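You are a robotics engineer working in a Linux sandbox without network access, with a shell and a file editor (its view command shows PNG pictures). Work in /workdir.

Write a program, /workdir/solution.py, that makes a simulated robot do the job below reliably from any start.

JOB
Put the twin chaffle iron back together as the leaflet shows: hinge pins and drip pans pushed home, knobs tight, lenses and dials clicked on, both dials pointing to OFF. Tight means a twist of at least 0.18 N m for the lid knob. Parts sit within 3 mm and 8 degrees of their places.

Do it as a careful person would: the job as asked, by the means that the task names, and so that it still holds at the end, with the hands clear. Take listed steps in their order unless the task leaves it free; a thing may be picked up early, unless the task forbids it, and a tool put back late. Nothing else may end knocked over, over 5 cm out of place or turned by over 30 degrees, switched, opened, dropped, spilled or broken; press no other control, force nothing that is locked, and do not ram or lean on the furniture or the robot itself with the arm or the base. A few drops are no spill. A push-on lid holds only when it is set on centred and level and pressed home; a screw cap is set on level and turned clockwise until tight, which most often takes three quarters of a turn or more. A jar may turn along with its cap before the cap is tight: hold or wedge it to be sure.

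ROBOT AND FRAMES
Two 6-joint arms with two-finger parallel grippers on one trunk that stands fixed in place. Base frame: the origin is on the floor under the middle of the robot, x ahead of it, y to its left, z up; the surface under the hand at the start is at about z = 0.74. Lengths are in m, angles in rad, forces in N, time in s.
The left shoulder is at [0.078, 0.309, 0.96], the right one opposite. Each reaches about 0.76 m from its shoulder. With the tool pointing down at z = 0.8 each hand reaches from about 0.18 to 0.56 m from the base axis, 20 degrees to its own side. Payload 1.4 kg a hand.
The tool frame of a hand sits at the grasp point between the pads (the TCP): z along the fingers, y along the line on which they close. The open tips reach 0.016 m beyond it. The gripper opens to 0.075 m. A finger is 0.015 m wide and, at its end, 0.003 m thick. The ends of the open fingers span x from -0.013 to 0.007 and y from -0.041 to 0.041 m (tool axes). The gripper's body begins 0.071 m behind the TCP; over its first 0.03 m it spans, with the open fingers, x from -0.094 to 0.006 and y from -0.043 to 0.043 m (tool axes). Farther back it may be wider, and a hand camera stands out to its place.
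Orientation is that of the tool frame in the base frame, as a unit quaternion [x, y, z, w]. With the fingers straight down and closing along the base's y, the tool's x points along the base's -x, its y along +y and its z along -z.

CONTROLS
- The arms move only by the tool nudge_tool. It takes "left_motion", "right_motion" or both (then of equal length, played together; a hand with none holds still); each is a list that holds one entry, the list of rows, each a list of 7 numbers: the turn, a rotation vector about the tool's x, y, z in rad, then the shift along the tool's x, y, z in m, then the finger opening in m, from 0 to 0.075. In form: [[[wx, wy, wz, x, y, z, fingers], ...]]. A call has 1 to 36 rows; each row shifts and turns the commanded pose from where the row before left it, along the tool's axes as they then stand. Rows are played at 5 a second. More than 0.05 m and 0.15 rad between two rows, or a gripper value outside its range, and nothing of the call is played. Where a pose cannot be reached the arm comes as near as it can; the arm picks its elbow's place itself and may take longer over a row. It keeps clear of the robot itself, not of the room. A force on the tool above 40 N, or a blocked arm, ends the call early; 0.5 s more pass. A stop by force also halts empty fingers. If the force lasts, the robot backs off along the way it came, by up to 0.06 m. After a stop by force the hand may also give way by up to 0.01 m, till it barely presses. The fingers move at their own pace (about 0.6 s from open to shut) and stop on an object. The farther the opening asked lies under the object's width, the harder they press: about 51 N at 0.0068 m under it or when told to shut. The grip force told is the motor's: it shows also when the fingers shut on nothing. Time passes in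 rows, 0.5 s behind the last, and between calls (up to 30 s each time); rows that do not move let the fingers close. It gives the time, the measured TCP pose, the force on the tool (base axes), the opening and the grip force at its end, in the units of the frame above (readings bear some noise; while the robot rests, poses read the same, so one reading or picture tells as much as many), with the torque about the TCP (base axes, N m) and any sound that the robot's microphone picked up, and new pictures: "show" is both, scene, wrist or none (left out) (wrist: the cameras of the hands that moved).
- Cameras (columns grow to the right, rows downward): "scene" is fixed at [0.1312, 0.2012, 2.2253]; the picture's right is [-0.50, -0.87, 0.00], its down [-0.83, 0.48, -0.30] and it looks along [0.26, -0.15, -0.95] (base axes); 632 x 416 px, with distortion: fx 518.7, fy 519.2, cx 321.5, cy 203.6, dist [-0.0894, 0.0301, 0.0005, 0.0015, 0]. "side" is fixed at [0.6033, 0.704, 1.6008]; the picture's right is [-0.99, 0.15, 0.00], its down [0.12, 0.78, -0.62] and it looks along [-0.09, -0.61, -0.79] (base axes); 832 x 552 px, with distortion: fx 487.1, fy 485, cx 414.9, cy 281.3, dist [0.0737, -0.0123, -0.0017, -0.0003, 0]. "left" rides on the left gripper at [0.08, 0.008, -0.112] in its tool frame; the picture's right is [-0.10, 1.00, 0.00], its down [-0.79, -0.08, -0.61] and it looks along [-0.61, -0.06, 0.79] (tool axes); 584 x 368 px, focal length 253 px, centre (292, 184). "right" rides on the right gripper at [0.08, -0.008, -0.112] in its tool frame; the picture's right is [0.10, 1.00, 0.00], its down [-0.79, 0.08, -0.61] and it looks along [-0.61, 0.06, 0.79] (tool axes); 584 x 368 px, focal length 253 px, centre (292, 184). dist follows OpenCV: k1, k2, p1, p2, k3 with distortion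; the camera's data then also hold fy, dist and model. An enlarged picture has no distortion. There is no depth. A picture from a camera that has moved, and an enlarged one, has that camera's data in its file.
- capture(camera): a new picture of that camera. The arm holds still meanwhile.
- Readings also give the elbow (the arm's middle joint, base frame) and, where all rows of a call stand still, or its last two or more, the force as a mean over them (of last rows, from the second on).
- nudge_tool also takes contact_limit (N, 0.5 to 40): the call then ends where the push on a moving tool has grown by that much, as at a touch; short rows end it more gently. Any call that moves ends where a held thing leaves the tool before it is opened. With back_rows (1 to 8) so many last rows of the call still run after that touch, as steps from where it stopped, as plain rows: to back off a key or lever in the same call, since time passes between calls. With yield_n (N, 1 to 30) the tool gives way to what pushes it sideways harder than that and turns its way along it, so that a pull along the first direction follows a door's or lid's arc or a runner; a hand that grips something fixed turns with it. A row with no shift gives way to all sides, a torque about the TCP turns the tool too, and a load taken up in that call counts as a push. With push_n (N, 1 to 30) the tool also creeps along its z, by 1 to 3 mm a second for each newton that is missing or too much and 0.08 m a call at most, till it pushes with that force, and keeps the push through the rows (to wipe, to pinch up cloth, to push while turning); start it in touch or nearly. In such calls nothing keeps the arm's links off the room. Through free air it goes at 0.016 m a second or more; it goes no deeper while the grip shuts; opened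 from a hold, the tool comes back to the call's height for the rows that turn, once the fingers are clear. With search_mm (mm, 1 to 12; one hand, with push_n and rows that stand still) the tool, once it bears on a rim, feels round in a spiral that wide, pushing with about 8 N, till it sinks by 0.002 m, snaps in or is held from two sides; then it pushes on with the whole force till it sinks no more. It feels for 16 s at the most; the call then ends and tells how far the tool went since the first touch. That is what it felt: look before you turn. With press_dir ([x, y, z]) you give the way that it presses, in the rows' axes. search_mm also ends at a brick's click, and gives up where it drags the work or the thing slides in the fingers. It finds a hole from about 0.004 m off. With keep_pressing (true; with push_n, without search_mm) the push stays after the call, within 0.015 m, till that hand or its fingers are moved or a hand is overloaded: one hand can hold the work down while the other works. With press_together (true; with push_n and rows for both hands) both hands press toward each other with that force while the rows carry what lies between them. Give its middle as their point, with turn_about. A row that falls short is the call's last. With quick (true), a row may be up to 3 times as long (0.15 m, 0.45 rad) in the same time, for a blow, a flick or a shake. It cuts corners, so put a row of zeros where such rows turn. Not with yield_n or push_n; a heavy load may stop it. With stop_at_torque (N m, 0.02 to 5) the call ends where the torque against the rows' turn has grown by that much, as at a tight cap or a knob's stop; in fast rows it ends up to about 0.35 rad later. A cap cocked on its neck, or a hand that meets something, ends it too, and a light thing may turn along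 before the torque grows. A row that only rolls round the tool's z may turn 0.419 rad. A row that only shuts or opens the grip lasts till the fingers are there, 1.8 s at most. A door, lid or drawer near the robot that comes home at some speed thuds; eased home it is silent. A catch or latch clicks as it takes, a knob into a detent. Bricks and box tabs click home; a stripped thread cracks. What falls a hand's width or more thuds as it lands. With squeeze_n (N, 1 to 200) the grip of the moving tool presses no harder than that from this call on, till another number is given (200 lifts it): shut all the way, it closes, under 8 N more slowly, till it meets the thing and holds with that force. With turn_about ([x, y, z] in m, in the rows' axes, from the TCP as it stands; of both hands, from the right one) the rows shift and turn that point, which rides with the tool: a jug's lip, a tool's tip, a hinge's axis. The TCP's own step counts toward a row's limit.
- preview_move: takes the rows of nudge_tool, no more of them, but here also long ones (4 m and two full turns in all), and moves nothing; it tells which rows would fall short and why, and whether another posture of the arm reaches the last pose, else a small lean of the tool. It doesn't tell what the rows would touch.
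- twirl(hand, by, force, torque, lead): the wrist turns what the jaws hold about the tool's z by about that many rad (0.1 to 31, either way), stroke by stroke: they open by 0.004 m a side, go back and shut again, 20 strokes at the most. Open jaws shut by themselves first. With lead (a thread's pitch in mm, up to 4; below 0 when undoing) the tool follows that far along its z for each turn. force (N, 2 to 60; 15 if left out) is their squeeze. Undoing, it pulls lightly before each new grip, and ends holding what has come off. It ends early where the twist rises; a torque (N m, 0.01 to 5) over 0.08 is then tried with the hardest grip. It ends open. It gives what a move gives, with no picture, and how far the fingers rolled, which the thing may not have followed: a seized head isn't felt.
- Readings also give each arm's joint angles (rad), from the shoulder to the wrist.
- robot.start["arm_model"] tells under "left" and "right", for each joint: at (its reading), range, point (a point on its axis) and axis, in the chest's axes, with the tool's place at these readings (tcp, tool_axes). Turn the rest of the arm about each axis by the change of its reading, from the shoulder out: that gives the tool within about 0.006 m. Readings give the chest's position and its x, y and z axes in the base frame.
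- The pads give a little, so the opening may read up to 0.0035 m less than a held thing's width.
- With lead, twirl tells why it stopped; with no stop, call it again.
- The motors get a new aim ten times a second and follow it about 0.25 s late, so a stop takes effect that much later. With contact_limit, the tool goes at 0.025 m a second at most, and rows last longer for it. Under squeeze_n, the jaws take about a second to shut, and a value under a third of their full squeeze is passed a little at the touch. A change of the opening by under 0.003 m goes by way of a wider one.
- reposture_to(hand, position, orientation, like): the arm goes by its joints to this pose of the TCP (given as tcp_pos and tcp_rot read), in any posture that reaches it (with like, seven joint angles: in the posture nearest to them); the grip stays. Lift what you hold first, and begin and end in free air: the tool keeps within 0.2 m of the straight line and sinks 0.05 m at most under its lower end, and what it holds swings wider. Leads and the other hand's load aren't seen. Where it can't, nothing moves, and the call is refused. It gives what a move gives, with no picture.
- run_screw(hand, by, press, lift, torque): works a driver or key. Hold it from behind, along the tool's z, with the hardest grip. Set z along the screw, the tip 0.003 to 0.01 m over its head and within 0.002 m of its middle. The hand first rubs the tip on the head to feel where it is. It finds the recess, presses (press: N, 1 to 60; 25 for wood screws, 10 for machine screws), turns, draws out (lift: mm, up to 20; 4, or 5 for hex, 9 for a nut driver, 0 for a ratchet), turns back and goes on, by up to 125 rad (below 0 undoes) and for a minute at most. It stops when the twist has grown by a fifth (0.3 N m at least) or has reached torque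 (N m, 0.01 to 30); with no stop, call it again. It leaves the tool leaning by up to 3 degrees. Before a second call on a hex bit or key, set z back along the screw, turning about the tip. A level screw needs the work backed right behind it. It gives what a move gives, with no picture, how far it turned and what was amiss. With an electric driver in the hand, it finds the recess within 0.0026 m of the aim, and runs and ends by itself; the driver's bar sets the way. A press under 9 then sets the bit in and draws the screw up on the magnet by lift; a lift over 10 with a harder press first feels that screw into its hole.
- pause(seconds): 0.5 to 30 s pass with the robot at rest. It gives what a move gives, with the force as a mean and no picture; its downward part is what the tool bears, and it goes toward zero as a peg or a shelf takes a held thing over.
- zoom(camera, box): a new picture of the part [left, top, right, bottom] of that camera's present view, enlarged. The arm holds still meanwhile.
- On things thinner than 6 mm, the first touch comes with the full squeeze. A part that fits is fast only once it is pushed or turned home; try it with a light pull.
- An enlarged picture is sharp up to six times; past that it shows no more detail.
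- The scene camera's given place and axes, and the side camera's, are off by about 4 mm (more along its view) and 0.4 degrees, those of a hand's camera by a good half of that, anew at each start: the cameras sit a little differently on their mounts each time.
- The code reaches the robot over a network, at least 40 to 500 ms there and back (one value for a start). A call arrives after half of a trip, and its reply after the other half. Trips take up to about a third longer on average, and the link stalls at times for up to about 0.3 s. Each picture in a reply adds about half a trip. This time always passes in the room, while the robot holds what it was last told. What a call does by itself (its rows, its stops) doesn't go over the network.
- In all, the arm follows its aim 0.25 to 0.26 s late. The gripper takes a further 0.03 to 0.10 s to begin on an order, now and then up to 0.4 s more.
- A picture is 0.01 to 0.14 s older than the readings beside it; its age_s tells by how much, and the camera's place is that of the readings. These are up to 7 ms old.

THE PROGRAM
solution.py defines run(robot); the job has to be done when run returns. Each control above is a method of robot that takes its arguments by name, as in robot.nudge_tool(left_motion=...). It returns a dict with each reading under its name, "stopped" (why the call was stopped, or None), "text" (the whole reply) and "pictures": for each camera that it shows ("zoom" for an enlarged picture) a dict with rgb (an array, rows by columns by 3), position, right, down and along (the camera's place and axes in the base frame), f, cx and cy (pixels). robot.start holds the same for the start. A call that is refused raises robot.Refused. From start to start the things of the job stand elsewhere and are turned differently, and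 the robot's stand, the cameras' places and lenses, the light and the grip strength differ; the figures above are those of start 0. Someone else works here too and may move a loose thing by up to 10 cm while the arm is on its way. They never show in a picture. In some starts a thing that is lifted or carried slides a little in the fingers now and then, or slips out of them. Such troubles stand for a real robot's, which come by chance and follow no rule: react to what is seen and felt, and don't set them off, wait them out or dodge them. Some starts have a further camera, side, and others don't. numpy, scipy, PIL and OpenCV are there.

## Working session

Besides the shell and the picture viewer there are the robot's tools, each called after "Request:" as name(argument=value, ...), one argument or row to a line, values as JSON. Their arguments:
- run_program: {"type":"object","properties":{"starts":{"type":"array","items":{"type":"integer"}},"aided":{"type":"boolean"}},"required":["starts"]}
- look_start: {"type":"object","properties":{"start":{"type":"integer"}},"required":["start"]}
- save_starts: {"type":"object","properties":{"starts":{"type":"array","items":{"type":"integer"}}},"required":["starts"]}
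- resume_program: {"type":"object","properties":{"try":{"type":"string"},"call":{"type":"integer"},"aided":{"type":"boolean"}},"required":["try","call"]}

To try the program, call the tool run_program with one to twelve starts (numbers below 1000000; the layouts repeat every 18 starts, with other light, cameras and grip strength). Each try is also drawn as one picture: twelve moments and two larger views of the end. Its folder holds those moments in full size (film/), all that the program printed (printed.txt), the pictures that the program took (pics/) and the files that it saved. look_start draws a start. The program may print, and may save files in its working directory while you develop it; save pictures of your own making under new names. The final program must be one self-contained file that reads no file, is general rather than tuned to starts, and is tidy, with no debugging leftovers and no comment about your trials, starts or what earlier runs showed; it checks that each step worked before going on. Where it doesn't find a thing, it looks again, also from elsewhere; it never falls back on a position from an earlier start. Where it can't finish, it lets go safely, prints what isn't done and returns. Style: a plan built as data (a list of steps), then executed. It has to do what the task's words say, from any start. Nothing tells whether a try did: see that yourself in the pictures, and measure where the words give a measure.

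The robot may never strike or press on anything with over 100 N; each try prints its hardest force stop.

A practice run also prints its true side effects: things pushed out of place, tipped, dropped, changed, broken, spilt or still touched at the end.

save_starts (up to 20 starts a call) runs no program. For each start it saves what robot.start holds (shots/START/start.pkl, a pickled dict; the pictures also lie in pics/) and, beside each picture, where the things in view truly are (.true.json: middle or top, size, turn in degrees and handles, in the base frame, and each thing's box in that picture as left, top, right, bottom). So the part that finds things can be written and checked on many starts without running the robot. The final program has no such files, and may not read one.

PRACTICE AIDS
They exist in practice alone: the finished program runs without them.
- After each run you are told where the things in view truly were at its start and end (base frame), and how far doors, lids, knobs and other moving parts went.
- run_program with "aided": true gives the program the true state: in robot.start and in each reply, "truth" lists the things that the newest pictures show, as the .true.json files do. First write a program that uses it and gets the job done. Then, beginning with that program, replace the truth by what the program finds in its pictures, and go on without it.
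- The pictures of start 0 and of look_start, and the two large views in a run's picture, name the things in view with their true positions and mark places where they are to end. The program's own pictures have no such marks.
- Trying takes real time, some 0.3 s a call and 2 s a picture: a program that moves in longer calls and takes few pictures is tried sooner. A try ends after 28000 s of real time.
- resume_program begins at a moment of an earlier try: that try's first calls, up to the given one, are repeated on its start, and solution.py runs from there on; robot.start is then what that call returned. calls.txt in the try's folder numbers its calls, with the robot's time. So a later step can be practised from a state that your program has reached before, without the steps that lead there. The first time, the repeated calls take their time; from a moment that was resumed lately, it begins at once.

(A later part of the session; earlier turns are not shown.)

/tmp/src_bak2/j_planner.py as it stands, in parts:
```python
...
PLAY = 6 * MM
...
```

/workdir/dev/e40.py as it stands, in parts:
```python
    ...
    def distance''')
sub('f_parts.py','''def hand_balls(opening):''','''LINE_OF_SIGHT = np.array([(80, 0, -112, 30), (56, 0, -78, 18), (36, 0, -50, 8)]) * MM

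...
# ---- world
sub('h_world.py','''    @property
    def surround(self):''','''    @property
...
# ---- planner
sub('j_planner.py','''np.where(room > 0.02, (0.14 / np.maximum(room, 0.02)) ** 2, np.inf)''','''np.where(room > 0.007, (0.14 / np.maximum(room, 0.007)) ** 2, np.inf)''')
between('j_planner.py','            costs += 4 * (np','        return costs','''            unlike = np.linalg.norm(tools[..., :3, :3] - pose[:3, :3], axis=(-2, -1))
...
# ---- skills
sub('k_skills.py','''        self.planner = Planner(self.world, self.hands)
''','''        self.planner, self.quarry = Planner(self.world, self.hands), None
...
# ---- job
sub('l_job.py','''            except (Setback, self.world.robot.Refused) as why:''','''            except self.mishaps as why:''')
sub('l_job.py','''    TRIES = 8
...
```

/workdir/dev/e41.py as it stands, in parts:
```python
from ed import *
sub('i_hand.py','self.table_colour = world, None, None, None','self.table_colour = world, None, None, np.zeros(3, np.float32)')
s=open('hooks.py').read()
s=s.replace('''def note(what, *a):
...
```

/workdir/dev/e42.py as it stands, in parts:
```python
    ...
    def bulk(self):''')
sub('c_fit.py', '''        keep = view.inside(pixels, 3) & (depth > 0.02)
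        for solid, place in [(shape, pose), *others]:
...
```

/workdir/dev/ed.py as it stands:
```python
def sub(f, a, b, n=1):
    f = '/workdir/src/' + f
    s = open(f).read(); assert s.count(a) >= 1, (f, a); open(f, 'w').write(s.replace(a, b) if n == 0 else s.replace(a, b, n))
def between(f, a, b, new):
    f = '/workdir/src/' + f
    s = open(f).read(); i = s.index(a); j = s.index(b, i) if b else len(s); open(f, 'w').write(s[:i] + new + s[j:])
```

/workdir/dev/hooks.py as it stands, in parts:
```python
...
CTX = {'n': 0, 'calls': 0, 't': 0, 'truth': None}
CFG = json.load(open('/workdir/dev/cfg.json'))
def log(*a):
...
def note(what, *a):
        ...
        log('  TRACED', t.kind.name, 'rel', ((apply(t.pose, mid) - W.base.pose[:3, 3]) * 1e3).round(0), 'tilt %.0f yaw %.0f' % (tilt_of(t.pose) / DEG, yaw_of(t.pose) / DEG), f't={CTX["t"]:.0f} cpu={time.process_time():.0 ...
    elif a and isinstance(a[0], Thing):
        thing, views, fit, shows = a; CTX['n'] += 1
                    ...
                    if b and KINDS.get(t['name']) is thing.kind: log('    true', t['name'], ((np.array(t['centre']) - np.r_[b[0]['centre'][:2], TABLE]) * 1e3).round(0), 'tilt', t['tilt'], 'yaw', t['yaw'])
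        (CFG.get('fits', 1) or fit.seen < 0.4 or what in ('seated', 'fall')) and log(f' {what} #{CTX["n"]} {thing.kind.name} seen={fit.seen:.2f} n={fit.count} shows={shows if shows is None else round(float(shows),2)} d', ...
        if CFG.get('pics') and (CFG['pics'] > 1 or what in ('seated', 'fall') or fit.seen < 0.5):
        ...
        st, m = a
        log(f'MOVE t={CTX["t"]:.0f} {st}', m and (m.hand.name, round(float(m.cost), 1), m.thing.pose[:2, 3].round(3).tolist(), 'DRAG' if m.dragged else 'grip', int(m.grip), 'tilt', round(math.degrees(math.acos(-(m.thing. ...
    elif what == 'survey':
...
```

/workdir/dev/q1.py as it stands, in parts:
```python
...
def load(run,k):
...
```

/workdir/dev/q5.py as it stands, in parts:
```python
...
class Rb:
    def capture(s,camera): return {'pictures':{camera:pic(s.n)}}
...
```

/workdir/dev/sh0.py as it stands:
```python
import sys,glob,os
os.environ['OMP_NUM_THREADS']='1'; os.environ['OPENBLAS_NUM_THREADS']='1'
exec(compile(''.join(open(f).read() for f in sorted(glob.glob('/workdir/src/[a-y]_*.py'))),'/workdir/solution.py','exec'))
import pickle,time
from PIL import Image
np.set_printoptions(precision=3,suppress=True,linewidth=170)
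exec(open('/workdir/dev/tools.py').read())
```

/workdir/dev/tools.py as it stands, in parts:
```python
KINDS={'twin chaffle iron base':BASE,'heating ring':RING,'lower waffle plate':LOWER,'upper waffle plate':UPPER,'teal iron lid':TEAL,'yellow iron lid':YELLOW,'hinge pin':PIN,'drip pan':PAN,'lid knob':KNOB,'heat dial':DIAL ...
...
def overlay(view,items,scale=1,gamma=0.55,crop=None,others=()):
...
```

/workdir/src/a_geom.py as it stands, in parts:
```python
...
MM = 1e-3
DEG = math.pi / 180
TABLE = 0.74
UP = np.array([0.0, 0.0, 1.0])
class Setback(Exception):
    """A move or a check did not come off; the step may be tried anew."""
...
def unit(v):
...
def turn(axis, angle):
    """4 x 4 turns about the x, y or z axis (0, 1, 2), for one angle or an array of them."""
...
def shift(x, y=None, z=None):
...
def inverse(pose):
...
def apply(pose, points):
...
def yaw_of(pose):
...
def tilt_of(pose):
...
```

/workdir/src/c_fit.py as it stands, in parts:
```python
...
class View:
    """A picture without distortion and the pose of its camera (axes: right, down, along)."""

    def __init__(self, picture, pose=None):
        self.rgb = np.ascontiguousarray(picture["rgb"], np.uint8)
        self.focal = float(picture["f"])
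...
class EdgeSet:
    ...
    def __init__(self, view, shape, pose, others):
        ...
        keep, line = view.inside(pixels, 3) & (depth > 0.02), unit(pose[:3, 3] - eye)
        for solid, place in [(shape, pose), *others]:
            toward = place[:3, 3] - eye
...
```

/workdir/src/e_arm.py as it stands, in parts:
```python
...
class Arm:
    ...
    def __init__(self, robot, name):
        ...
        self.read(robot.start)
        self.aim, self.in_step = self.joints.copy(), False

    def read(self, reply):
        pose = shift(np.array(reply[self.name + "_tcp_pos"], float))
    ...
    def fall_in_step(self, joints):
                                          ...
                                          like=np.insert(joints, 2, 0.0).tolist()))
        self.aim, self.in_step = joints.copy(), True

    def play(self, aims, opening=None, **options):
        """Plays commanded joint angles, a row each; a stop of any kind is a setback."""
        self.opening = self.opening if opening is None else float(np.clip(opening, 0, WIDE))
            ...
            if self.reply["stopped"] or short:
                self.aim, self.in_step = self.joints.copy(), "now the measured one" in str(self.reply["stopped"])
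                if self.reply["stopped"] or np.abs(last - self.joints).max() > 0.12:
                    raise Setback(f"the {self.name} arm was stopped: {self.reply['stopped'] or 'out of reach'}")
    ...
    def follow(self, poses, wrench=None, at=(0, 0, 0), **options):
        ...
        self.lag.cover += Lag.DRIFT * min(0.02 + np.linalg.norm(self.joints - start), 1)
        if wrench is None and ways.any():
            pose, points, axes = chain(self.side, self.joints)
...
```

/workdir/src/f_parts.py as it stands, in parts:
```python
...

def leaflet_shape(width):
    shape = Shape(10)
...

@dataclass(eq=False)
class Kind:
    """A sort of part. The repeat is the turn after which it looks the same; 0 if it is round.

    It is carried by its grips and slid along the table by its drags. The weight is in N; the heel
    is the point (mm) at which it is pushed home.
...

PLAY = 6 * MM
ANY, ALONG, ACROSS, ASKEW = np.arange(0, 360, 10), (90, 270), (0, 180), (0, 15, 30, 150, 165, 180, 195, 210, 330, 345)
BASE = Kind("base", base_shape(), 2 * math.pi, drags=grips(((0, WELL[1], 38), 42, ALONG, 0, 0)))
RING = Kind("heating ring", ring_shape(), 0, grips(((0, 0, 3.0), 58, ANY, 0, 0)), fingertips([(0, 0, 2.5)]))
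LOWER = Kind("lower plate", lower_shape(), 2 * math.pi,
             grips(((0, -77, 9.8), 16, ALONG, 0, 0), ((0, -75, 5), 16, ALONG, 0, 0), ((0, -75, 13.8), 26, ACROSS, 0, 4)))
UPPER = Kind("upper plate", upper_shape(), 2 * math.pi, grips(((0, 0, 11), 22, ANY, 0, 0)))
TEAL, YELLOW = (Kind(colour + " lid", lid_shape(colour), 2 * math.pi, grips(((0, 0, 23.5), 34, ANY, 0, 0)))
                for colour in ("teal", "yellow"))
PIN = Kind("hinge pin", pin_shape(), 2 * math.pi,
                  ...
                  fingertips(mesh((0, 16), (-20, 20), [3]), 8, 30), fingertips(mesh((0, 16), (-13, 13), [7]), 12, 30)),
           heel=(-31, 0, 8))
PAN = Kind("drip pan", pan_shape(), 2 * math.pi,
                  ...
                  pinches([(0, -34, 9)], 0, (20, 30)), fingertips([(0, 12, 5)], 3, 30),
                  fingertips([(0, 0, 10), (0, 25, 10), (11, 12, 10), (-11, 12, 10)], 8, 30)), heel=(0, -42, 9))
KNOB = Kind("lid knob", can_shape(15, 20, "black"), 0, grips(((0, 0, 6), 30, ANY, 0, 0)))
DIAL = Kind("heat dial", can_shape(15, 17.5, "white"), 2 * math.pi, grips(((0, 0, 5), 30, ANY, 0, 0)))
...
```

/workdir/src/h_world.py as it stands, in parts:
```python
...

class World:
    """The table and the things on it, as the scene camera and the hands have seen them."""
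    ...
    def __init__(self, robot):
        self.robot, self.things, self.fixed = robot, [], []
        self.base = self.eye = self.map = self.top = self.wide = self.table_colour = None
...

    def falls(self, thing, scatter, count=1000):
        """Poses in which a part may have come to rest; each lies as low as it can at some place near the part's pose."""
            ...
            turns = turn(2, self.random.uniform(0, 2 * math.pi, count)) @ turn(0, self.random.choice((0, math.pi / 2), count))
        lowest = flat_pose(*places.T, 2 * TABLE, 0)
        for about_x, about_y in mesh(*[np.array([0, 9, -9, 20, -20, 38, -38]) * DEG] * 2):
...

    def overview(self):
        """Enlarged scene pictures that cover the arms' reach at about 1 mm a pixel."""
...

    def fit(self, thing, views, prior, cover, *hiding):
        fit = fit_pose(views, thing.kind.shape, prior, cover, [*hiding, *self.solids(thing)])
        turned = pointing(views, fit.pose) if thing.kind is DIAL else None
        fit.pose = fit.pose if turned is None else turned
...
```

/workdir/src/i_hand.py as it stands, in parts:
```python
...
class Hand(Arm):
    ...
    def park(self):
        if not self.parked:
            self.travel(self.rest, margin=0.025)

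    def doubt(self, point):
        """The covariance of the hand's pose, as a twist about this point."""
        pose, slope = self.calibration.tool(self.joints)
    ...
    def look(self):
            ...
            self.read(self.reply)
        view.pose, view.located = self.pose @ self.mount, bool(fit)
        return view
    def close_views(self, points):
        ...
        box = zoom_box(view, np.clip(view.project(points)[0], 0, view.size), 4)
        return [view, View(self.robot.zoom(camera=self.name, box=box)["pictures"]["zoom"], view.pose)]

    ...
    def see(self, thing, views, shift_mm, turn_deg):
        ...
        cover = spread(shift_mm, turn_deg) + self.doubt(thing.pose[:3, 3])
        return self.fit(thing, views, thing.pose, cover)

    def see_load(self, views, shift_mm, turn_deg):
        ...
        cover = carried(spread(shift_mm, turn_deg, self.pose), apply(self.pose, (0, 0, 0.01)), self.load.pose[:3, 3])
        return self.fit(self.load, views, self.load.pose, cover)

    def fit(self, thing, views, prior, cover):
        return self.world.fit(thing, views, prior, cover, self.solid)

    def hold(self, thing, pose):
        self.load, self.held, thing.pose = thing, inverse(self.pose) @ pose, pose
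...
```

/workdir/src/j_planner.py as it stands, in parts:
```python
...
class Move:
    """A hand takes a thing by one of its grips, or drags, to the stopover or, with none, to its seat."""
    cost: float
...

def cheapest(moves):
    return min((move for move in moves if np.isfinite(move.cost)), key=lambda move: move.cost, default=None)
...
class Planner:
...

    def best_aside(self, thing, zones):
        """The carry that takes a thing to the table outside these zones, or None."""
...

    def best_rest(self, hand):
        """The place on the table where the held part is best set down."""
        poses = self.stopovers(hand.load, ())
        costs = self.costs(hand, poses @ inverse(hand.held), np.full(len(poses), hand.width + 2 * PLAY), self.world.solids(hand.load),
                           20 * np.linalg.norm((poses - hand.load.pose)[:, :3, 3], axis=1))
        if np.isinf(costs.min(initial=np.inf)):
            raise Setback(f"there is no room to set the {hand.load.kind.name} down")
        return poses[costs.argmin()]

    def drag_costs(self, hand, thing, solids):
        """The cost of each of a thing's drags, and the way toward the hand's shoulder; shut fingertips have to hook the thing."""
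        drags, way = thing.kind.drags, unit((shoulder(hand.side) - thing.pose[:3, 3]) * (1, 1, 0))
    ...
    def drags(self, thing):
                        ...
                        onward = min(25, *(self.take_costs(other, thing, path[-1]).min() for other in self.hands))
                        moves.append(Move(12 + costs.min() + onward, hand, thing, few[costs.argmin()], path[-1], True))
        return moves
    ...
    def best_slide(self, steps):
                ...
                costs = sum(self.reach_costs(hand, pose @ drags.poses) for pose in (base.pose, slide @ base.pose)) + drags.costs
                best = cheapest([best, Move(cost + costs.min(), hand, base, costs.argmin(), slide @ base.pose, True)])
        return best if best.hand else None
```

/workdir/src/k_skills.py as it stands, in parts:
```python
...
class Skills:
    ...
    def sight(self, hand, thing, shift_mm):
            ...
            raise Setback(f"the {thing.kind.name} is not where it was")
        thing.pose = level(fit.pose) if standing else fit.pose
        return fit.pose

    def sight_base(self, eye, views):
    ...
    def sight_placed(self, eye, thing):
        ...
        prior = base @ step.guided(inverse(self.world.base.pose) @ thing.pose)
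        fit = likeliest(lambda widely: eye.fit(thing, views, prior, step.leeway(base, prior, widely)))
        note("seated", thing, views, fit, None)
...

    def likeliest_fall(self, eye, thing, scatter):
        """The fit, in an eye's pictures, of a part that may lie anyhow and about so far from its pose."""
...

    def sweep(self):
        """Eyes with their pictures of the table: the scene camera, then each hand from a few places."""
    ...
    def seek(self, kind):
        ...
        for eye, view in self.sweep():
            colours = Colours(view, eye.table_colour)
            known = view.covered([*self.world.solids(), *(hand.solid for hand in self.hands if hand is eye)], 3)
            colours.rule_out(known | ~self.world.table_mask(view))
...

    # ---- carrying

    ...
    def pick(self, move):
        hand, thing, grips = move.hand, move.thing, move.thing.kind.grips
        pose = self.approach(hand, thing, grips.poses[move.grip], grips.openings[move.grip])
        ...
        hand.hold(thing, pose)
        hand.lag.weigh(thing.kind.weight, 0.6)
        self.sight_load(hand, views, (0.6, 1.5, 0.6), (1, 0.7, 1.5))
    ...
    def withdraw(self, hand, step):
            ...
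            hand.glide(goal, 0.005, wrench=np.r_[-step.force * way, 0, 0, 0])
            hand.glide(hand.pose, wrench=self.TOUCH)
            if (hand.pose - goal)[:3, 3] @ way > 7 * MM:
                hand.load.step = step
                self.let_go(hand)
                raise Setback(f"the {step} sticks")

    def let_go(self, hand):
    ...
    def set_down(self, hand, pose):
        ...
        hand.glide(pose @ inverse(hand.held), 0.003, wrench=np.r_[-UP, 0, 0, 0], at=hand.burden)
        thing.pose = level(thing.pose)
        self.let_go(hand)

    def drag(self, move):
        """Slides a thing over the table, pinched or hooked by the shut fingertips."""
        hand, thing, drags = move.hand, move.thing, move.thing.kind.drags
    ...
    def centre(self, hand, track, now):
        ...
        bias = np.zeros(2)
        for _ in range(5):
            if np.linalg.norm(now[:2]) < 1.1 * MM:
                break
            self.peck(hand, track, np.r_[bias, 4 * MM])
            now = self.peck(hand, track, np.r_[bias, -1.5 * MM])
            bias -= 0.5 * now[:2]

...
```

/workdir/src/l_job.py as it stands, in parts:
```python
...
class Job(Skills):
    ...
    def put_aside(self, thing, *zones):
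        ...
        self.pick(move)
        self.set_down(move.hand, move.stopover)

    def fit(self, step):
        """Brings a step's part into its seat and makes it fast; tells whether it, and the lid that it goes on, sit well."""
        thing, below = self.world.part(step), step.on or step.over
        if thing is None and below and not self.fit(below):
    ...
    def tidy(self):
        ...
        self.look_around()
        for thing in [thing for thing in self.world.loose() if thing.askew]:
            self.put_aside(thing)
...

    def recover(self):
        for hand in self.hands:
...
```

View /tmp/a.png

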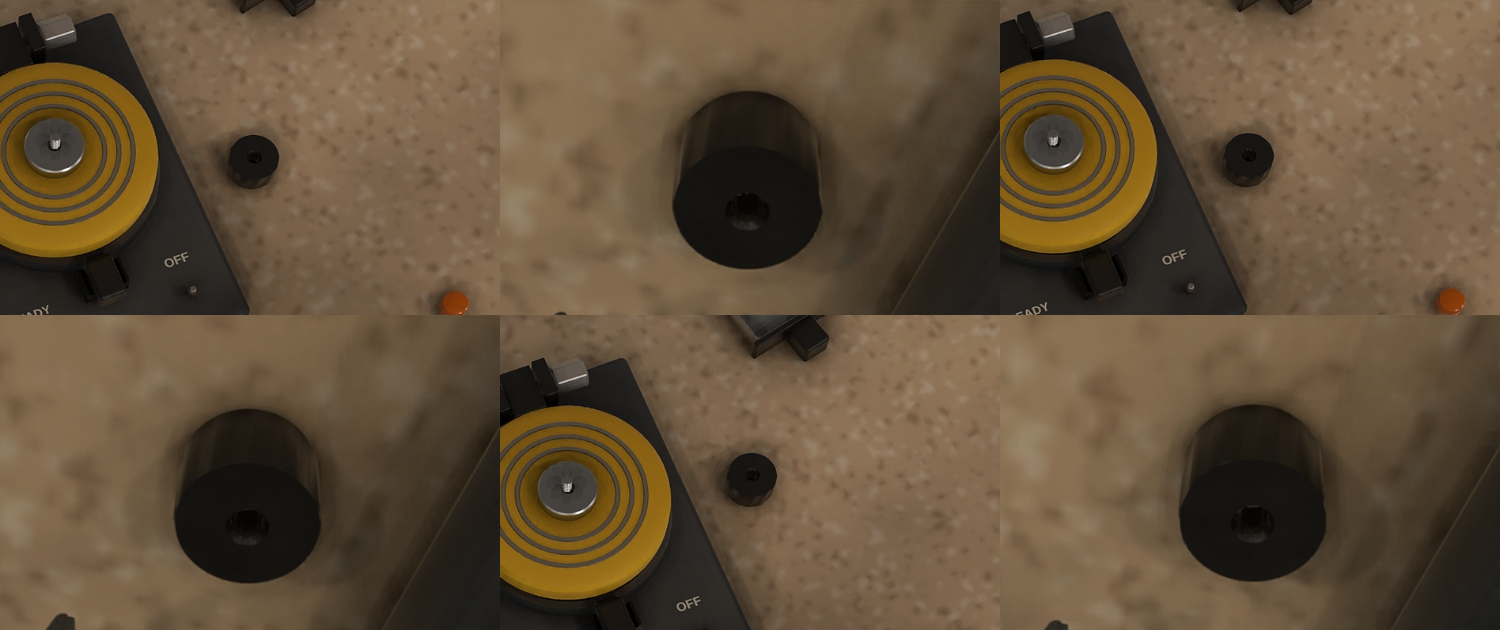

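```bash
cd /workdir/dev; cat > e43.py <<'EOF'
from ed import *
# arm: exact step after a stop
sub('e_arm.py', "self.aim, self.in_step = self.joints.copy(), False\n\n    def read", "self.aim, self.in_step, self.jolted = self.joints.copy(), False, False\n\n    def read")
sub('e_arm.py', "self.aim, self.in_step = joints.copy(), True", "self.aim, self.in_step, self.jolted = joints.copy(), True, False")
sub('e_arm.py', '''        """Plays commanded joint angles, a row each; a stop of any kind is a setback."""''',
 '''        """Plays commanded joint angles, a row each. A stop is a setback, and leaves the commanded pose only roughly known."""''')
sub('e_arm.py', '''                self.aim, self.in_step = self.joints.copy(), "now the measured one" in str(self.reply["stopped"])
''', '''                self.aim, self.jolted = self.joints.copy(), True
                self.in_step = "now the measured one" in str(self.reply["stopped"])
''')
sub('e_arm.py', "if wrench is None and ways.any():", "if wrench is None and ways.any() and not self.jolted:")
sub('i_hand.py', '''            self.travel(self.rest, margin=0.025)
''', '''            self.travel(self.rest, margin=0.025)
        if self.jolted:
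            self.fall_in_step(self.aim)
''')
# views carry the hand that hides parts of them
sub('c_fit.py', '''    """A picture without distortion and the pose of its camera (axes: right, down, along)."""

    def __init__(self, picture, pose=None):
''', '''    """A picture without distortion, the pose of its camera (axes: right, down, along), and the robot's solids before it."""

    def __init__(self, picture, pose=None, hiding=()):
        self.hiding = hiding
''')
sub('c_fit.py', "in [(shape, pose), *others]:", "in [(shape, pose), *view.hiding, *others]:")
sub('i_hand.py', "view.pose, view.located = self.pose @ self.mount, bool(fit)", "view.pose, view.hiding, view.located = self.pose @ self.mount, [self.solid], bool(fit)")
sub('i_hand.py', '''["pictures"]["zoom"], view.pose)]''', '''["pictures"]["zoom"], view.pose, view.hiding)]''')
sub('i_hand.py', "return self.fit(thing, views, thing.pose, cover)", "return self.world.fit(thing, views, thing.pose, cover)")
sub('i_hand.py', "return self.fit(self.load, views, self.load.pose, cover)", "return self.world.fit(self.load, views, self.load.pose, cover)")
sub('i_hand.py', '''    def fit(self, thing, views, prior, cover):
        return self.world.fit(thing, views, prior, cover, self.solid)

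''', '')
sub('h_world.py', '''    def fit(self, thing, views, prior, cover, *hiding):
        fit = fit_pose(views, thing.kind.shape, prior, cover, [*hiding, *self.solids(thing)])
''', '''    def fit(self, thing, views, prior, cover):
        fit = fit_pose(views, thing.kind.shape, prior, cover, self.solids(thing))
''')
sub('k_skills.py', "lambda widely: eye.fit(thing", "lambda widely: self.world.fit(thing")
# parts
sub('f_parts.py', '''def leaflet_shape(width):''', '''def circle_shape(radius, z):
    shape = Shape(radius / 5)
    shape.tube(0, 0, 0, radius, z, z)
    shape.circle((0, 0, z), radius)
    return shape


def leaflet_shape(width):''')
sub('f_parts.py', '''@dataclass(eq=False)
class Kind:''', '''def holds(*sites):
    """Grips from all sides. Each site: the point (mm) that is gripped, the width there, headings and a lean."""
    rows = []
    for point, width, headings, lean in sites:
        heading, tilt, depth = mesh(headings, np.arange(-180, 180, 5), (2, 5)).T
        poses = shift(np.array(point) * MM) @ turn(0, lean * DEG) @ hand_turn(heading * DEG, tilt * DEG)
        poses[:, :3, 3] += poses[:, :3, 2] * (depth[:, None] - 16) * MM
        rows.append(Grips(poses, np.full(len(poses), width * MM), 10 / depth))
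    return joined(*rows)


@dataclass(eq=False)
class Kind:''')
between('f_parts.py', '''    It is carried by its grips and slid''', 'PLAY = 6 * MM', '''    It is carried by its grips, slid along the table by its drags and turned over by its holds. The heel is the
    point (mm) at which it is pushed home. One that has the same outline upside down has a flip that turns it so,
    and a tell: an edge that only one of its faces has.
    """
    name: str
    shape: Shape
    repeat: float = 0.0
    grips: Grips = None
    drags: Grips = None
    holds: Grips = None
    heel: tuple = None
    flip: np.ndarray = None
    tell: Shape = None


def can_kind(name, colour, radius, height, bore, depth, repeat=0.0):
    middle = (0, 0, height / 2)
    return Kind(name, can_shape(radius, height, colour), repeat, grips(((0, 0, depth), 2 * radius, ANY, 0, 0)),
                holds=holds((middle, 2 * radius, ANY, 0), (middle, height, ACROSS, 90)),
                flip=shift(0, 0, height * MM) @ turn(1, math.pi), tell=circle_shape(bore, 0))


''')
sub('f_parts.py', '''grips(((0, 0, 3.0), 58, ANY, 0, 0)), fingertips([(0, 0, 2.5)]))''', '''grips(((0, 0, 3.0), 58, ANY, 0, 0)), fingertips([(0, 0, 2.5)]),
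            holds(((0, 0, 4), 58, ANY, 0)))''')
sub('f_parts.py', '''((0, -75, 13.8), 26, ACROSS, 0, 4)))''', '''((0, -75, 13.8), 26, ACROSS, 0, 4)),
             holds=holds(((0, -76, 9), 16, ALONG, 0)), flip=shift(0, 0, 12 * MM) @ turn(1, math.pi), tell=circle_shape(48.5, 12))''')
sub('f_parts.py', '''grips(((0, 0, 11), 22, ANY, 0, 0)))''', '''grips(((0, 0, 11), 22, ANY, 0, 0)),
             holds=holds(((0, 0, 15), 22, ANY, 0), ((0, 64, 4), 20, ALONG, 0)))''')
sub('f_parts.py', '''grips(((0, 0, 23.5), 34, ANY, 0, 0)))
                for''', '''grips(((0, 0, 23.5), 34, ANY, 0, 0)),
                     holds=holds(((0, 0, 27), 34, ANY, 0), ((0, 75, 9), 20, ALONG, 0)))
                for''')
sub('f_parts.py', "           heel=(-31, 0, 8))", "           holds(((-22, 0, 8), 18, ACROSS, 0)), heel=(-31, 0, 8))")
sub('f_parts.py', "8, 30)), heel=(0, -42, 9))", "8, 30)),\n           holds(((0, -33, 9), 18, ALONG, 0), ((0, 12, 8), 56, ALONG, 0)), heel=(0, -42, 9))")
between('f_parts.py', 'KNOB = Kind(', 'CANS =', '''KNOB = can_kind("lid knob", "black", 15, 20, 4.4, 6)
DIAL = can_kind("heat dial", "white", 15, 17.5, 3.6, 5, 2 * math.pi)
LENS = can_kind("lamp lens", "amber", 8, 13.6, 3.6, 4)
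''')
sub('k_skills.py', "hand.lag.weigh(thing.kind.weight, 0.6)", "hand.lag.weigh(0.5, 0.6)")
# world
sub('h_world.py', "self.robot, self.things, self.fixed = robot, [], []", "self.robot, self.things, self.fixed, self.tumbled = robot, [], [], set()")
between('h_world.py', "    def falls(self", "        lowest = flat_pose", '''    def falls(self, thing, near, scatter, count=1000):
        """Poses in which a part may have come to rest; each lies as low as it can at some place near a given pose."""
        shape, cell, cells = thing.kind.shape, 3 * MM, (144, 144, 40)
        middle = shape.bulk.mean(0)
        corner = np.r_[apply(near, middle)[:2] - cell * cells[0] / 2, TABLE]
        grid = corner + cell * mesh(*map(np.arange, cells))
        heights = (grid[:, 2] * (self.clearances(grid, self.solids(thing), cell) < cell / 2)).reshape(cells).max(2)
        places = apply(near, middle)[:2] + np.clip(scatter * self.random.standard_t(2, (count, 2)), -0.11, 0.11)
        yaws, rolls = yaw_of(near) + 0.3 * self.random.standard_t(2, count), np.zeros(count)
        if thing.kind not in (RING, PIN):
            yaws[::3], rolls[::3] = self.random.uniform(0, 2 * math.pi, len(yaws[::3])), math.pi
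        if thing.kind in CANS:
            yaws, rolls = self.random.uniform(0, 2 * math.pi, count), self.random.choice((0, math.pi / 2), count)
        turns = turn(2, yaws) @ turn(0, rolls)
''')
sub('h_world.py', '''    def overview(self):''', '''    def right_side(self, thing, views, pose):
        """A part's pose, or that pose turned over if the part's tell bears this out better."""
        kind = thing.kind

        def evidence(pose):
            fit = fit_pose(views, kind.tell, pose, spread(0.7, 0.5), [(kind.shape, pose), *self.solids(thing)])
            note("tell", kind.name, fit.seen, fit.count)
            return (fit.seen - TELL) * (fit.count > 10)

        return max((pose, pose @ kind.flip), key=evidence) if kind.tell else pose

    def overview(self):''')
sub('h_world.py', "class World:", "TELL = 0.15\n\n\nclass World:")
# skills
sub('k_skills.py', '''        thing.pose = level(fit.pose) if standing else fit.pose
        return fit.pose
''', '''        if thing.kind in self.world.tumbled and standing and tilt_of(self.world.right_side(thing, views, fit.pose)) > math.pi / 2:
            raise Setback(f"the {thing.kind.name} is upside down")
        thing.pose = level(fit.pose) if standing else fit.pose
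        return fit.pose
''')
between('k_skills.py', "    def likeliest_fall(", "    def sweep(", '''    def merit(self, thing, colours, fit):
        """How well a fit explains what an eye saw: by its edges, by the colour within them and by resting on something."""
        shape = thing.kind.shape
        paint = colours.at(next(iter(shape.spots)), apply(fit.pose[None], shape.bulk)).mean()
        return fit.seen * fit.count / (fit.count + 30) * (1 + paint) * self.world.rests(thing, fit.pose)

    def guesses(self, thing, views, colours, near, scatter):
        """The few poses, near a given one or in a free seat, at which a part that may lie anyhow best fits one eye's views."""
        world, shape, falls = self.world, thing.kind.shape, self.world.falls(thing, near, scatter)
        painted = colours.at(next(iter(shape.spots)), apply(falls, shape.bulk)).mean(1)
        picks = falls[np.argsort(-(0.1 + painted) * world.random.uniform(0.6, 1, len(falls)))[:120]]
        seats = [raised(world.base.pose @ step.seat, 2 * MM) for step in PLAN if step.kind is thing.kind and not world.part(step)]
        fits, best = [world.fit(thing, views, pose, spread(4, 7)) for pose in (near, *seats, *picks)], []
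        for fit in sorted(fits, key=lambda fit: -self.merit(thing, colours, fit))[:20]:
            if all(np.abs(apply(fit.pose, shape.hull).mean(0) - apply(pose, shape.hull).mean(0)).max() > 3 * MM for pose in best):
                best.append(fit.pose)
        return best[:6]

    def weigh_up(self, thing, sightings, pose):
        """Fits a guess to all sightings; gives its mean merit, the number of sightings that bear it out, and its pose."""
        pose = self.world.fit(thing, [view for views, _ in sightings for view in views], pose, spread(4, 7)).pose
        fits = [self.world.fit(thing, views, pose, spread(0.7, 1)) for views, _ in sightings]
        merits = [self.merit(thing, colours, fit) if fit.count > 25 else 0.45 for fit, (_, colours) in zip(fits, sightings)]
        return math.prod(merits) ** (1 / len(merits)), sum(fit.seen > 0.45 and fit.count > 50 for fit in fits), pose

    def stray(self, kind, eye, view):
        """The colours of a view without those of the known things, and a list of the likeliest place of a missing part, if any."""
        colours = Colours(view, eye.table_colour)
        colours.rule_out(view.covered([*self.world.solids(self.quarry), *view.hiding], 3) | ~self.world.table_mask(view))
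        pose, score = colours.best_place(kind, TABLE)
        note("stray", kind.name, getattr(eye, "name", "scene"), score, pose[:3, 3])
        return [pose] * int(score > 0.35)

    def trace(self, thing):
        """Finds out how a loose part lies that fell or did not show as it should; it is struck off unless two eyes agree on it."""
        self.use(None)
        self.quarry, world, sightings, guesses = thing, self.world, [], []
        world.tumbled.add(thing.kind)
        for eye in itertools.chain([world], self.onlookers(thing)):
            scatter = 0.012 if len(sightings) == 1 else 0.03
            views = eye.close_views(around(thing.kind.shape.radius + 2.5 * scatter, thing.pose[2, 3], 8, *thing.pose[:2, 3]))
            places, wide = [(thing.pose, scatter)], views[0]
            if eye is world:
                views = [views[1], *world.overview()]
                wide = TableMap(views[1:]).view
                places += [(pose, 0.008) for pose in self.stray(thing.kind, eye, wide)]
            sightings.append((views, Colours(wide, eye.table_colour)))
            guesses += [pose for place in places for pose in self.guesses(thing, *sightings[-1], *place)]
            merit, agreed, thing.pose = max((self.weigh_up(thing, sightings, pose) for pose in guesses), key=lambda rating: rating[0])
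            note("fall", thing, sightings, merit, agreed)
            if agreed > 1 and merit > 0.7:
                pose = world.right_side(thing, views, thing.pose)
                thing.pose = level(pose) if tilt_of(pose) < 6 * DEG and pose[2, 3] < TABLE + 4 * MM else pose
                note("TRACED", thing)
                return True
        world.things.remove(thing)
        return False

''')
between('k_skills.py', '''            colours = Colours(view, eye.table_colour)
            known =''', "    # ---- carrying", '''            for pose in self.stray(kind, eye, view):
                self.world.things.append(Thing(kind, pose))
                if self.trace(self.world.things[-1]):
                    return

''')
sub('k_skills.py', '''"""The colours of a view without those of the known things, and a list of the likeliest place of a missing part, if any."""''',
   '''"""A list with the likeliest place, in a view of the table, of a part that is not known to be there; it may be empty."""''')
sub('k_skills.py', "def stray(self, kind, eye, view):", "def stray(self, kind, eye, view, *but):")
sub('k_skills.py', "self.world.solids(self.quarry), *view.hiding", "self.world.solids(*but), *view.hiding")
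sub('k_skills.py', "self.stray(thing.kind, eye, wide)", "self.stray(thing.kind, eye, wide, thing)")
sub('k_skills.py', "hand, thing, grips = move.hand, move.thing, move.thing.kind.grips", "hand, thing, grips = move.hand, move.thing, move.grips or move.thing.kind.grips")
sub('k_skills.py', '''        thing.pose = level(thing.pose)
        self.let_go(hand)
''', '''        self.let_go(hand)
        thing.pose = thing.pose if tilt_of(pose) else level(thing.pose)
''')
between('k_skills.py', '''        """Slides a thing over the table, pinched''', '''        hand.glide(hand.pose, wrench=self.TOUCH)
        note("dragged"''', '''        """Slides a thing over the table, pinched or hooked by the shut fingertips; the base is pulled harder until it comes."""
        hand, thing, drags, heavy = move.hand, move.thing, move.grips, move.thing is self.world.base
        slide, opening = (move.stopover - thing.pose)[:3, 3], drags.openings[move.grip]
        force, squeeze = (11 * unit(slide), 200) if heavy else (-1.5 * UP * (opening == 0), 12)
        self.approach(hand, thing, drags.poses[move.grip], opening)
        hand.grip(0, squeeze_n=squeeze)
        start, lead = hand.pose, np.zeros(3)
        note("drag", hand.width * 1e3, opening * 1e3, slide)
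        for _ in range(3):
            hand.glide(shift(slide + lead) @ start, 0.01, wrench=np.r_[force, 0, 0, 0], at=TIPS)
            short = (slide - (hand.pose - start)[:3, 3]) * (1, 1, 0)
            note("short", short, (hand.pose - start)[2, 3] / MM)
            if np.linalg.norm(short) < 8 * MM:
                break
            force, lead = (force + np.clip(300 * short, -6, 6), lead) if heavy else (force, np.clip(lead + short, -0.04, 0.04))
''')
# planner
between('j_planner.py', '''    """A hand takes a thing by one of its grips, or drags''', 'def cheapest', '''    """A hand takes a thing to the stopover or, with none, to its seat, by one of its usual grips or of those given."""
    cost: float
    hand: Hand
    thing: Thing
    grip: int
    stopover: np.ndarray = None
    grips: Grips = None

    @property
    def dragged(self):
        return self.grips is not None and self.grips is self.thing.kind.drags


''')
sub('j_planner.py', "few[costs.argmin()], path[-1], True)", "few[costs.argmin()], path[-1], drags)")
sub('j_planner.py', "slide @ base.pose, True)", "slide @ base.pose, drags)")
between('j_planner.py', "    def best_aside(", "    def best_rest(", '''    def turnovers(self, thing, zones):
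        """Carries after which a tumbled thing is let go on the table, as nearly upright as can be."""
        holds, hull, solids, moves = thing.kind.holds, thing.kind.shape.hull, self.world.solids(thing), []
        places, leans = self.stopovers(thing, zones), hand_turn(0, np.arange(-90, 91, 5) * DEG)
        for hand in self.hands:
            takes, choices = self.costs(hand, thing.pose @ holds.poses, holds.openings, [thing.solid, *solids], holds.costs), []
            for grip in sample(takes, takes.min() + 30, 150):
                poses = leans @ inverse(holds.poses[grip])
                corners = apply(poses, hull)
                poses[:, :3, 3] -= np.c_[corners.mean(1)[:, :2], corners[..., 2].min(1)]
                costs = self.gap_costs(raised(poses @ holds.poses[grip], TABLE), np.full(len(poses), holds.openings[grip]), [],
                                       takes[grip] + 25 * np.arccos(np.clip(poses[:, 2, 2], -1, 1)))
                choices += [(costs[i], grip, poses[i]) for i in np.argsort(costs)[:2]]
            for cost, grip, pose in sorted(choices, key=lambda choice: choice[0])[:12]:
                costs = self.costs(hand, places @ pose @ holds.poses[grip], np.full(len(places), holds.openings[grip]), solids,
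                                   8 + cost + 20 * np.linalg.norm((places - thing.pose)[:, :3, 3], axis=1))
                moves.append(Move(costs.min(), hand, thing, grip, places[costs.argmin()] @ pose, holds))
        return moves

    def best_aside(self, thing, zones):
        """The carry that takes a thing to the table outside these zones, or None."""
        takes = {hand: self.take_costs(hand, thing, thing.pose) for hand in self.hands}
        moves = self.via_stopover(thing, takes, dict.fromkeys(self.hands, 0 * thing.kind.grips.costs), zones)
        if thing.askew and thing.step is None and all(move.cost > 30 for move in moves):
            moves += self.turnovers(thing, zones)
        return cheapest(moves)

''')
# job
sub('l_job.py', '''        self.set_down(move.hand, move.stopover)

    def fit''', '''        self.set_down(move.hand, move.stopover)
        if move.grips:
            self.trace(thing)

    def fit''')
between('l_job.py', "        for thing in [thing for thing in self.world.loose() if thing.askew]:", "    def recover", '''        for _ in range(5):
            for thing in [thing for thing in self.world.loose() if thing.askew][:1]:
                self.put_aside(thing)
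                self.look_around()

''')
EOF
python3 e43.py; grep -n "def tilt_of" -A4 ../src/a_geom.py; grep -n "def apply" -A6 ../src/a_geom.py; cat ../src/d_map.py | head -45; cat tools.py
```

```text
95:def tilt_of(pose):
96-    return math.acos(min(1.0, max(-1.0, pose[2, 2])))
97-
98-
99-def apart(one, other):
84:def apply(pose, points):
85-    """Points moved by one pose, or a row of points for each of an array of poses."""
86-    if pose.ndim == 2:
87-        return np.asarray(points, float) @ pose[:3, :3].T + pose[:3, 3]
88-    return points @ pose[..., :3, :3].swapaxes(-1, -2) + pose[..., None, :3, 3]
89-
90-


# ---------------------------------------------------------------- the table top as a map

class TableMap:
    """The table top from above at 1 mm a pixel; its speckles tell a hand camera where it is."""
    LOW, SIZE = np.array([0.1, -0.8]), np.array([860, 1560])
    PATCH, PATCHES = 14, 60

    def __init__(self, views):
        total = np.zeros((*self.SIZE[::-1], 4), np.float32)
        for view in views:
            fade = np.minimum.outer(*[np.minimum(np.arange(n), np.arange(n)[::-1]) for n in view.size[::-1]])
            fade = np.minimum(fade, 20).astype(np.float32)[..., None]
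            total += self.flatten(view, np.dstack([view.rgb * fade, fade]), (0, 0), self.SIZE)
        self.rgb = (total[..., :3] / np.maximum(total[..., 3:], 1e-3)).astype(np.uint8)
        self.speckles = self.bare = None
        eye = views[0].pose[:3, 3]
        row, column = (eye[:2] - self.LOW) / MM + 0.5
        self.view = View({"rgb": self.rgb.swapaxes(0, 1), "f": (eye[2] - TABLE) / MM, "cx": column, "cy": row,
                          "position": eye, "right": (0, 1, 0), "down": (1, 0, 0), "along": (0, 0, -1)})

    def flatten(self, view, image, corner, size):
        back = inverse(view.pose)
        lens = np.array([[view.focal, 0, view.centre[0]], [0, view.focal, view.centre[1]], [0, 0, 1]])
        origin = apply(back, np.r_[self.LOW + np.array(corner) * MM, TABLE])
        warp = lens @ np.column_stack([back[:3, 0] * MM, back[:3, 1] * MM, origin])
        return cv2.warpPerspective(image, warp, tuple(map(int, size)), flags=cv2.INTER_LINEAR | cv2.WARP_INVERSE_MAP)

    def learn(self, bare):
        """Takes the speckles from where the table is bare."""
        self.bare = cv2.erode(bare.astype(np.uint8), np.ones((5, 5), np.uint8))
        self.speckles = self.grain(self.rgb, self.bare)

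    @staticmethod
    def grain(rgb, mask):
        mask = mask.astype(np.float32)
        level = np.log(cv2.transform(rgb.astype(np.float32), np.ones((1, 3))) + 30) * mask
        fine, coarse = (cv2.GaussianBlur(level, (0, 0), s) / (cv2.GaussianBlur(mask, (0, 0), s) + 1e-4) for s in (1, 4))
        return np.clip((fine - coarse) * mask, -0.08, 0.08)

    def matches(self, view, mask, reach):
        """Pairs of points: where patches seem to lie by the view's pose, and where the map has them."""
        half = self.PATCH + (4 if reach > 8 else 0)
        foot, radius = (view.pose[:2, 3] - self.LOW) / MM, min(3.2 * (view.pose[2, 3] - TABLE), 0.36) / MM
KINDS={'twin chaffle iron base':BASE,'heating ring':RING,'lower waffle plate':LOWER,'upper waffle plate':UPPER,'teal iron lid':TEAL,'yellow iron lid':YELLOW,'hinge pin':PIN,'drip pan':PAN,'lid knob':KNOB,'heat dial':DIAL,'lamp lens':LENS}
OFF={LOWER:18,UPPER:-10,TEAL:-13.5,YELLOW:-13.5}
def tpose(t):
    return flat_pose(t['centre'][0],t['centre'][1],t['centre'][2]-t['size'][2]/2 if abs(t['centre'][2]-t['size'][2]/2-0.74)>0.002 else 0.74,t['yaw']*DEG)@shift(0,OFF.get(KINDS[t['name']],0)*MM,0)
def overlay(view,items,scale=1,gamma=0.55,crop=None,others=()):
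    im=(255*(view.rgb/255.)**gamma).astype(np.uint8)
    if scale!=1: im=cv2.resize(im,None,fx=scale,fy=scale,interpolation=cv2.INTER_CUBIC)
    allp=[]
    for sh,po in items:
        e=EdgeSet(view,sh,po,[i for i in items if i[1] is not po]+list(others))
        for p,a in zip(e.pixels,e.along):
            p=(p+0.5)*scale-0.5; allp.append(p)
            cv2.line(im,tuple(np.round((p-a*1.0)*16).astype(int)),tuple(np.round((p+a*1.0)*16).astype(int)),(255,0,0),1,cv2.LINE_AA,4)
    if crop and allp:
        c=(np.min(allp,0)+np.max(allp,0))/2; h=crop//2
        x=int(np.clip(c[0]-h,0,max(0,im.shape[1]-crop))); y=int(np.clip(c[1]-h,0,max(0,im.shape[0]-crop))); im=im[y:y+crop,x:x+crop]
    return im
```

```bash
cd /workdir/dev; cat > e44.py <<'EOF'
from ed import *
between('j_planner.py', "    def turnovers(", "    def best_aside(", '''    def leanings(self, thing, grip, opening):
        """The two most upright poses, each with a cost, at which a thing in this grip touches the table at the origin."""
        poses = hand_turn(0, np.arange(-90, 91, 5) * DEG) @ inverse(grip)
        corners = apply(poses, thing.kind.shape.hull)
        poses[:, :3, 3] -= np.c_[corners.mean(1)[:, :2], corners[..., 2].min(1)]
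        costs = self.gap_costs(raised(poses @ grip, TABLE), np.full(len(poses), opening), [], 25 * np.arccos(np.clip(poses[:, 2, 2], -1, 1)))
        return [(costs[i], poses[i]) for i in np.argsort(costs)[:2]]

    def release(self, hand, thing, grip, opening, poses):
        """The cost of the best of these poses for letting go of a thing in this grip, and that pose."""
        way = 20 * np.linalg.norm((poses - thing.pose)[:, :3, 3], axis=1)
        costs = self.costs(hand, poses @ grip, np.full(len(poses), opening), self.world.solids(thing), way)
        return costs.min(), poses[costs.argmin()]

    def turnovers(self, thing, zones):
        """Carries after which a tumbled thing is let go on the table, as nearly upright as can be."""
        holds, places, moves = thing.kind.holds, self.stopovers(thing, zones), []
        for hand in self.hands:
            takes = self.costs(hand, thing.pose @ holds.poses, holds.openings, self.world.solids(), holds.costs)
            choices = [(takes[grip] + cost, grip, pose) for grip in sample(takes, takes.min() + 30, 150)
                       for cost, pose in self.leanings(thing, holds.poses[grip], holds.openings[grip])]
            for cost, grip, pose in sorted(choices, key=lambda choice: choice[0])[:12]:
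                more, pose = self.release(hand, thing, holds.poses[grip], holds.openings[grip], places @ pose)
                moves.append(Move(8 + cost + more, hand, thing, grip, pose, holds))
        return moves

''')
between('j_planner.py', "    def best_rest(", "    def drag_costs(", '''    def best_rest(self, hand):
        """The pose on the table in which the held part is best set down; upright if that can be."""
        thing, grip, opening = hand.load, inverse(hand.held), hand.width + 2 * PLAY
        places = self.stopovers(thing, ())
        for _, lean in [(0, np.eye(4)), *self.leanings(thing, grip, opening)]:
            cost, pose = self.release(hand, thing, grip, opening, places @ lean)
            if np.isfinite(cost):
                return pose
        raise Setback(f"there is no room to set the {thing.kind.name} down")

''')
s=open('hooks.py').read()
i=s.index("    elif a and isinstance(a[0], Thing):"); j=s.index("        (CFG.get('fits', 1)")
s=s[:i]+'''    elif what == 'fall':
        thing, sightings, merit, agreed = a; CTX['n'] += 1; J = CTX['job']; os.makedirs('f', exist_ok=True); os.makedirs('o', exist_ok=True)
        mid = 0.5 * (thing.kind.shape.hull.min(0) + thing.kind.shape.hull.max(0))
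        log(f' fall #{CTX["n"]} {thing.kind.name} merit={merit:.2f} agreed={agreed} rel', ((apply(thing.pose, mid) - J.world.base.pose[:3, 3]) * 1e3).round(0), 'tilt %.0f' % (tilt_of(thing.pose) / DEG))
        views = sightings[-1][0]; v = views[0 if len(sightings) == 1 else 1]
        pickle.dump(dict(kind=thing.kind.name, fit=thing.pose, things=[(t.kind.name, t.pose) for t in J.world.things if t is not thing], views=[(v.rgb, v.focal, v.centre, v.pose) for v in views[:2]]), open(f'f/{CTX["n"]:03d}.pkl', 'wb'))
        cv2.imwrite(f'o/{CTX["n"]:03d}.jpg', np.hstack([overlay(v, [(thing.kind.shape, thing.pose)], others=J.world.solids(thing)) for v in views[:2]])[..., ::-1], [1, 92])
        if len(sightings) == 1 and CTX['robot'].start.get('truth'):
            CTX['robot'].capture(camera='scene'); b = [t for t in CTX['truth'] if 'base' in t['name']]
            for t in CTX['truth']:
                if b and KINDS.get(t['name']) is thing.kind: log('    true', t['name'], ((np.array(t['centre']) - np.r_[b[0]['centre'][:2], TABLE]) * 1e3).round(0), 'tilt', t['tilt'], 'yaw', t['yaw'])
    elif a and isinstance(a[0], Thing):
        thing, views, fit, shows = a; CTX['n'] += 1
        sd = np.sqrt(np.diag(fit.cover))
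'''+s[j:]
s=s.replace("(m.thing.kind.drags if m.dragged else m.thing.kind.grips).poses[m.grip][2, 2]","(m.grips or m.thing.kind.grips).poses[m.grip][2, 2]").replace("m.stopover[:2, 3].round(2).tolist()","(m.stopover[:2, 3].round(2).tolist(), round(tilt_of(m.stopover) / DEG))")
open('hooks.py','w').write(s)
EOF
python3 e44.py; cat > q6.py <<'EOF'
from sh0 import *
import sh0
K={k.name:k for k in KINDS.values()}
for f in sorted(glob.glob('/workdir/runs/032*/f/*.pkl')):
    d=pickle.load(open(f,'rb')); k=K[d['kind']]
    if not k.tell or d['hand'] is None: continue
    W=World(None); W.things=[Thing(K[n],p) for n,p in d['things']]; t=Thing(k,d['fit'])
    vs=[View(dict(rgb=r,f=fo,cx=c[0]+.5,cy=c[1]+.5),p,[(hand_shape(d['hand'][0]),d['hand'][1])]) for r,fo,c,p in d['views']]
    g=W.fit(t,vs,t.pose,spread(1,1))
    if g.seen<0.42 or g.count<100: continue
    out=[]; sh0.note=lambda *a:out.append('%.2f/%d'%a[2:])
    p=W.right_side(t,vs,g.pose)
    print(f[23:-4],k.name[-5:],'seen %.2f tilt %3.0f ->%3.0f'%(g.seen,tilt_of(g.pose)/DEG,tilt_of(p)/DEG),*out)
EOF
python3 q6.py | column -c 200
```

```text
bash: column: command not found
Exception ignored on flushing sys.stdout:
BrokenPipeError: [Errno 32] Broken pipe
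```

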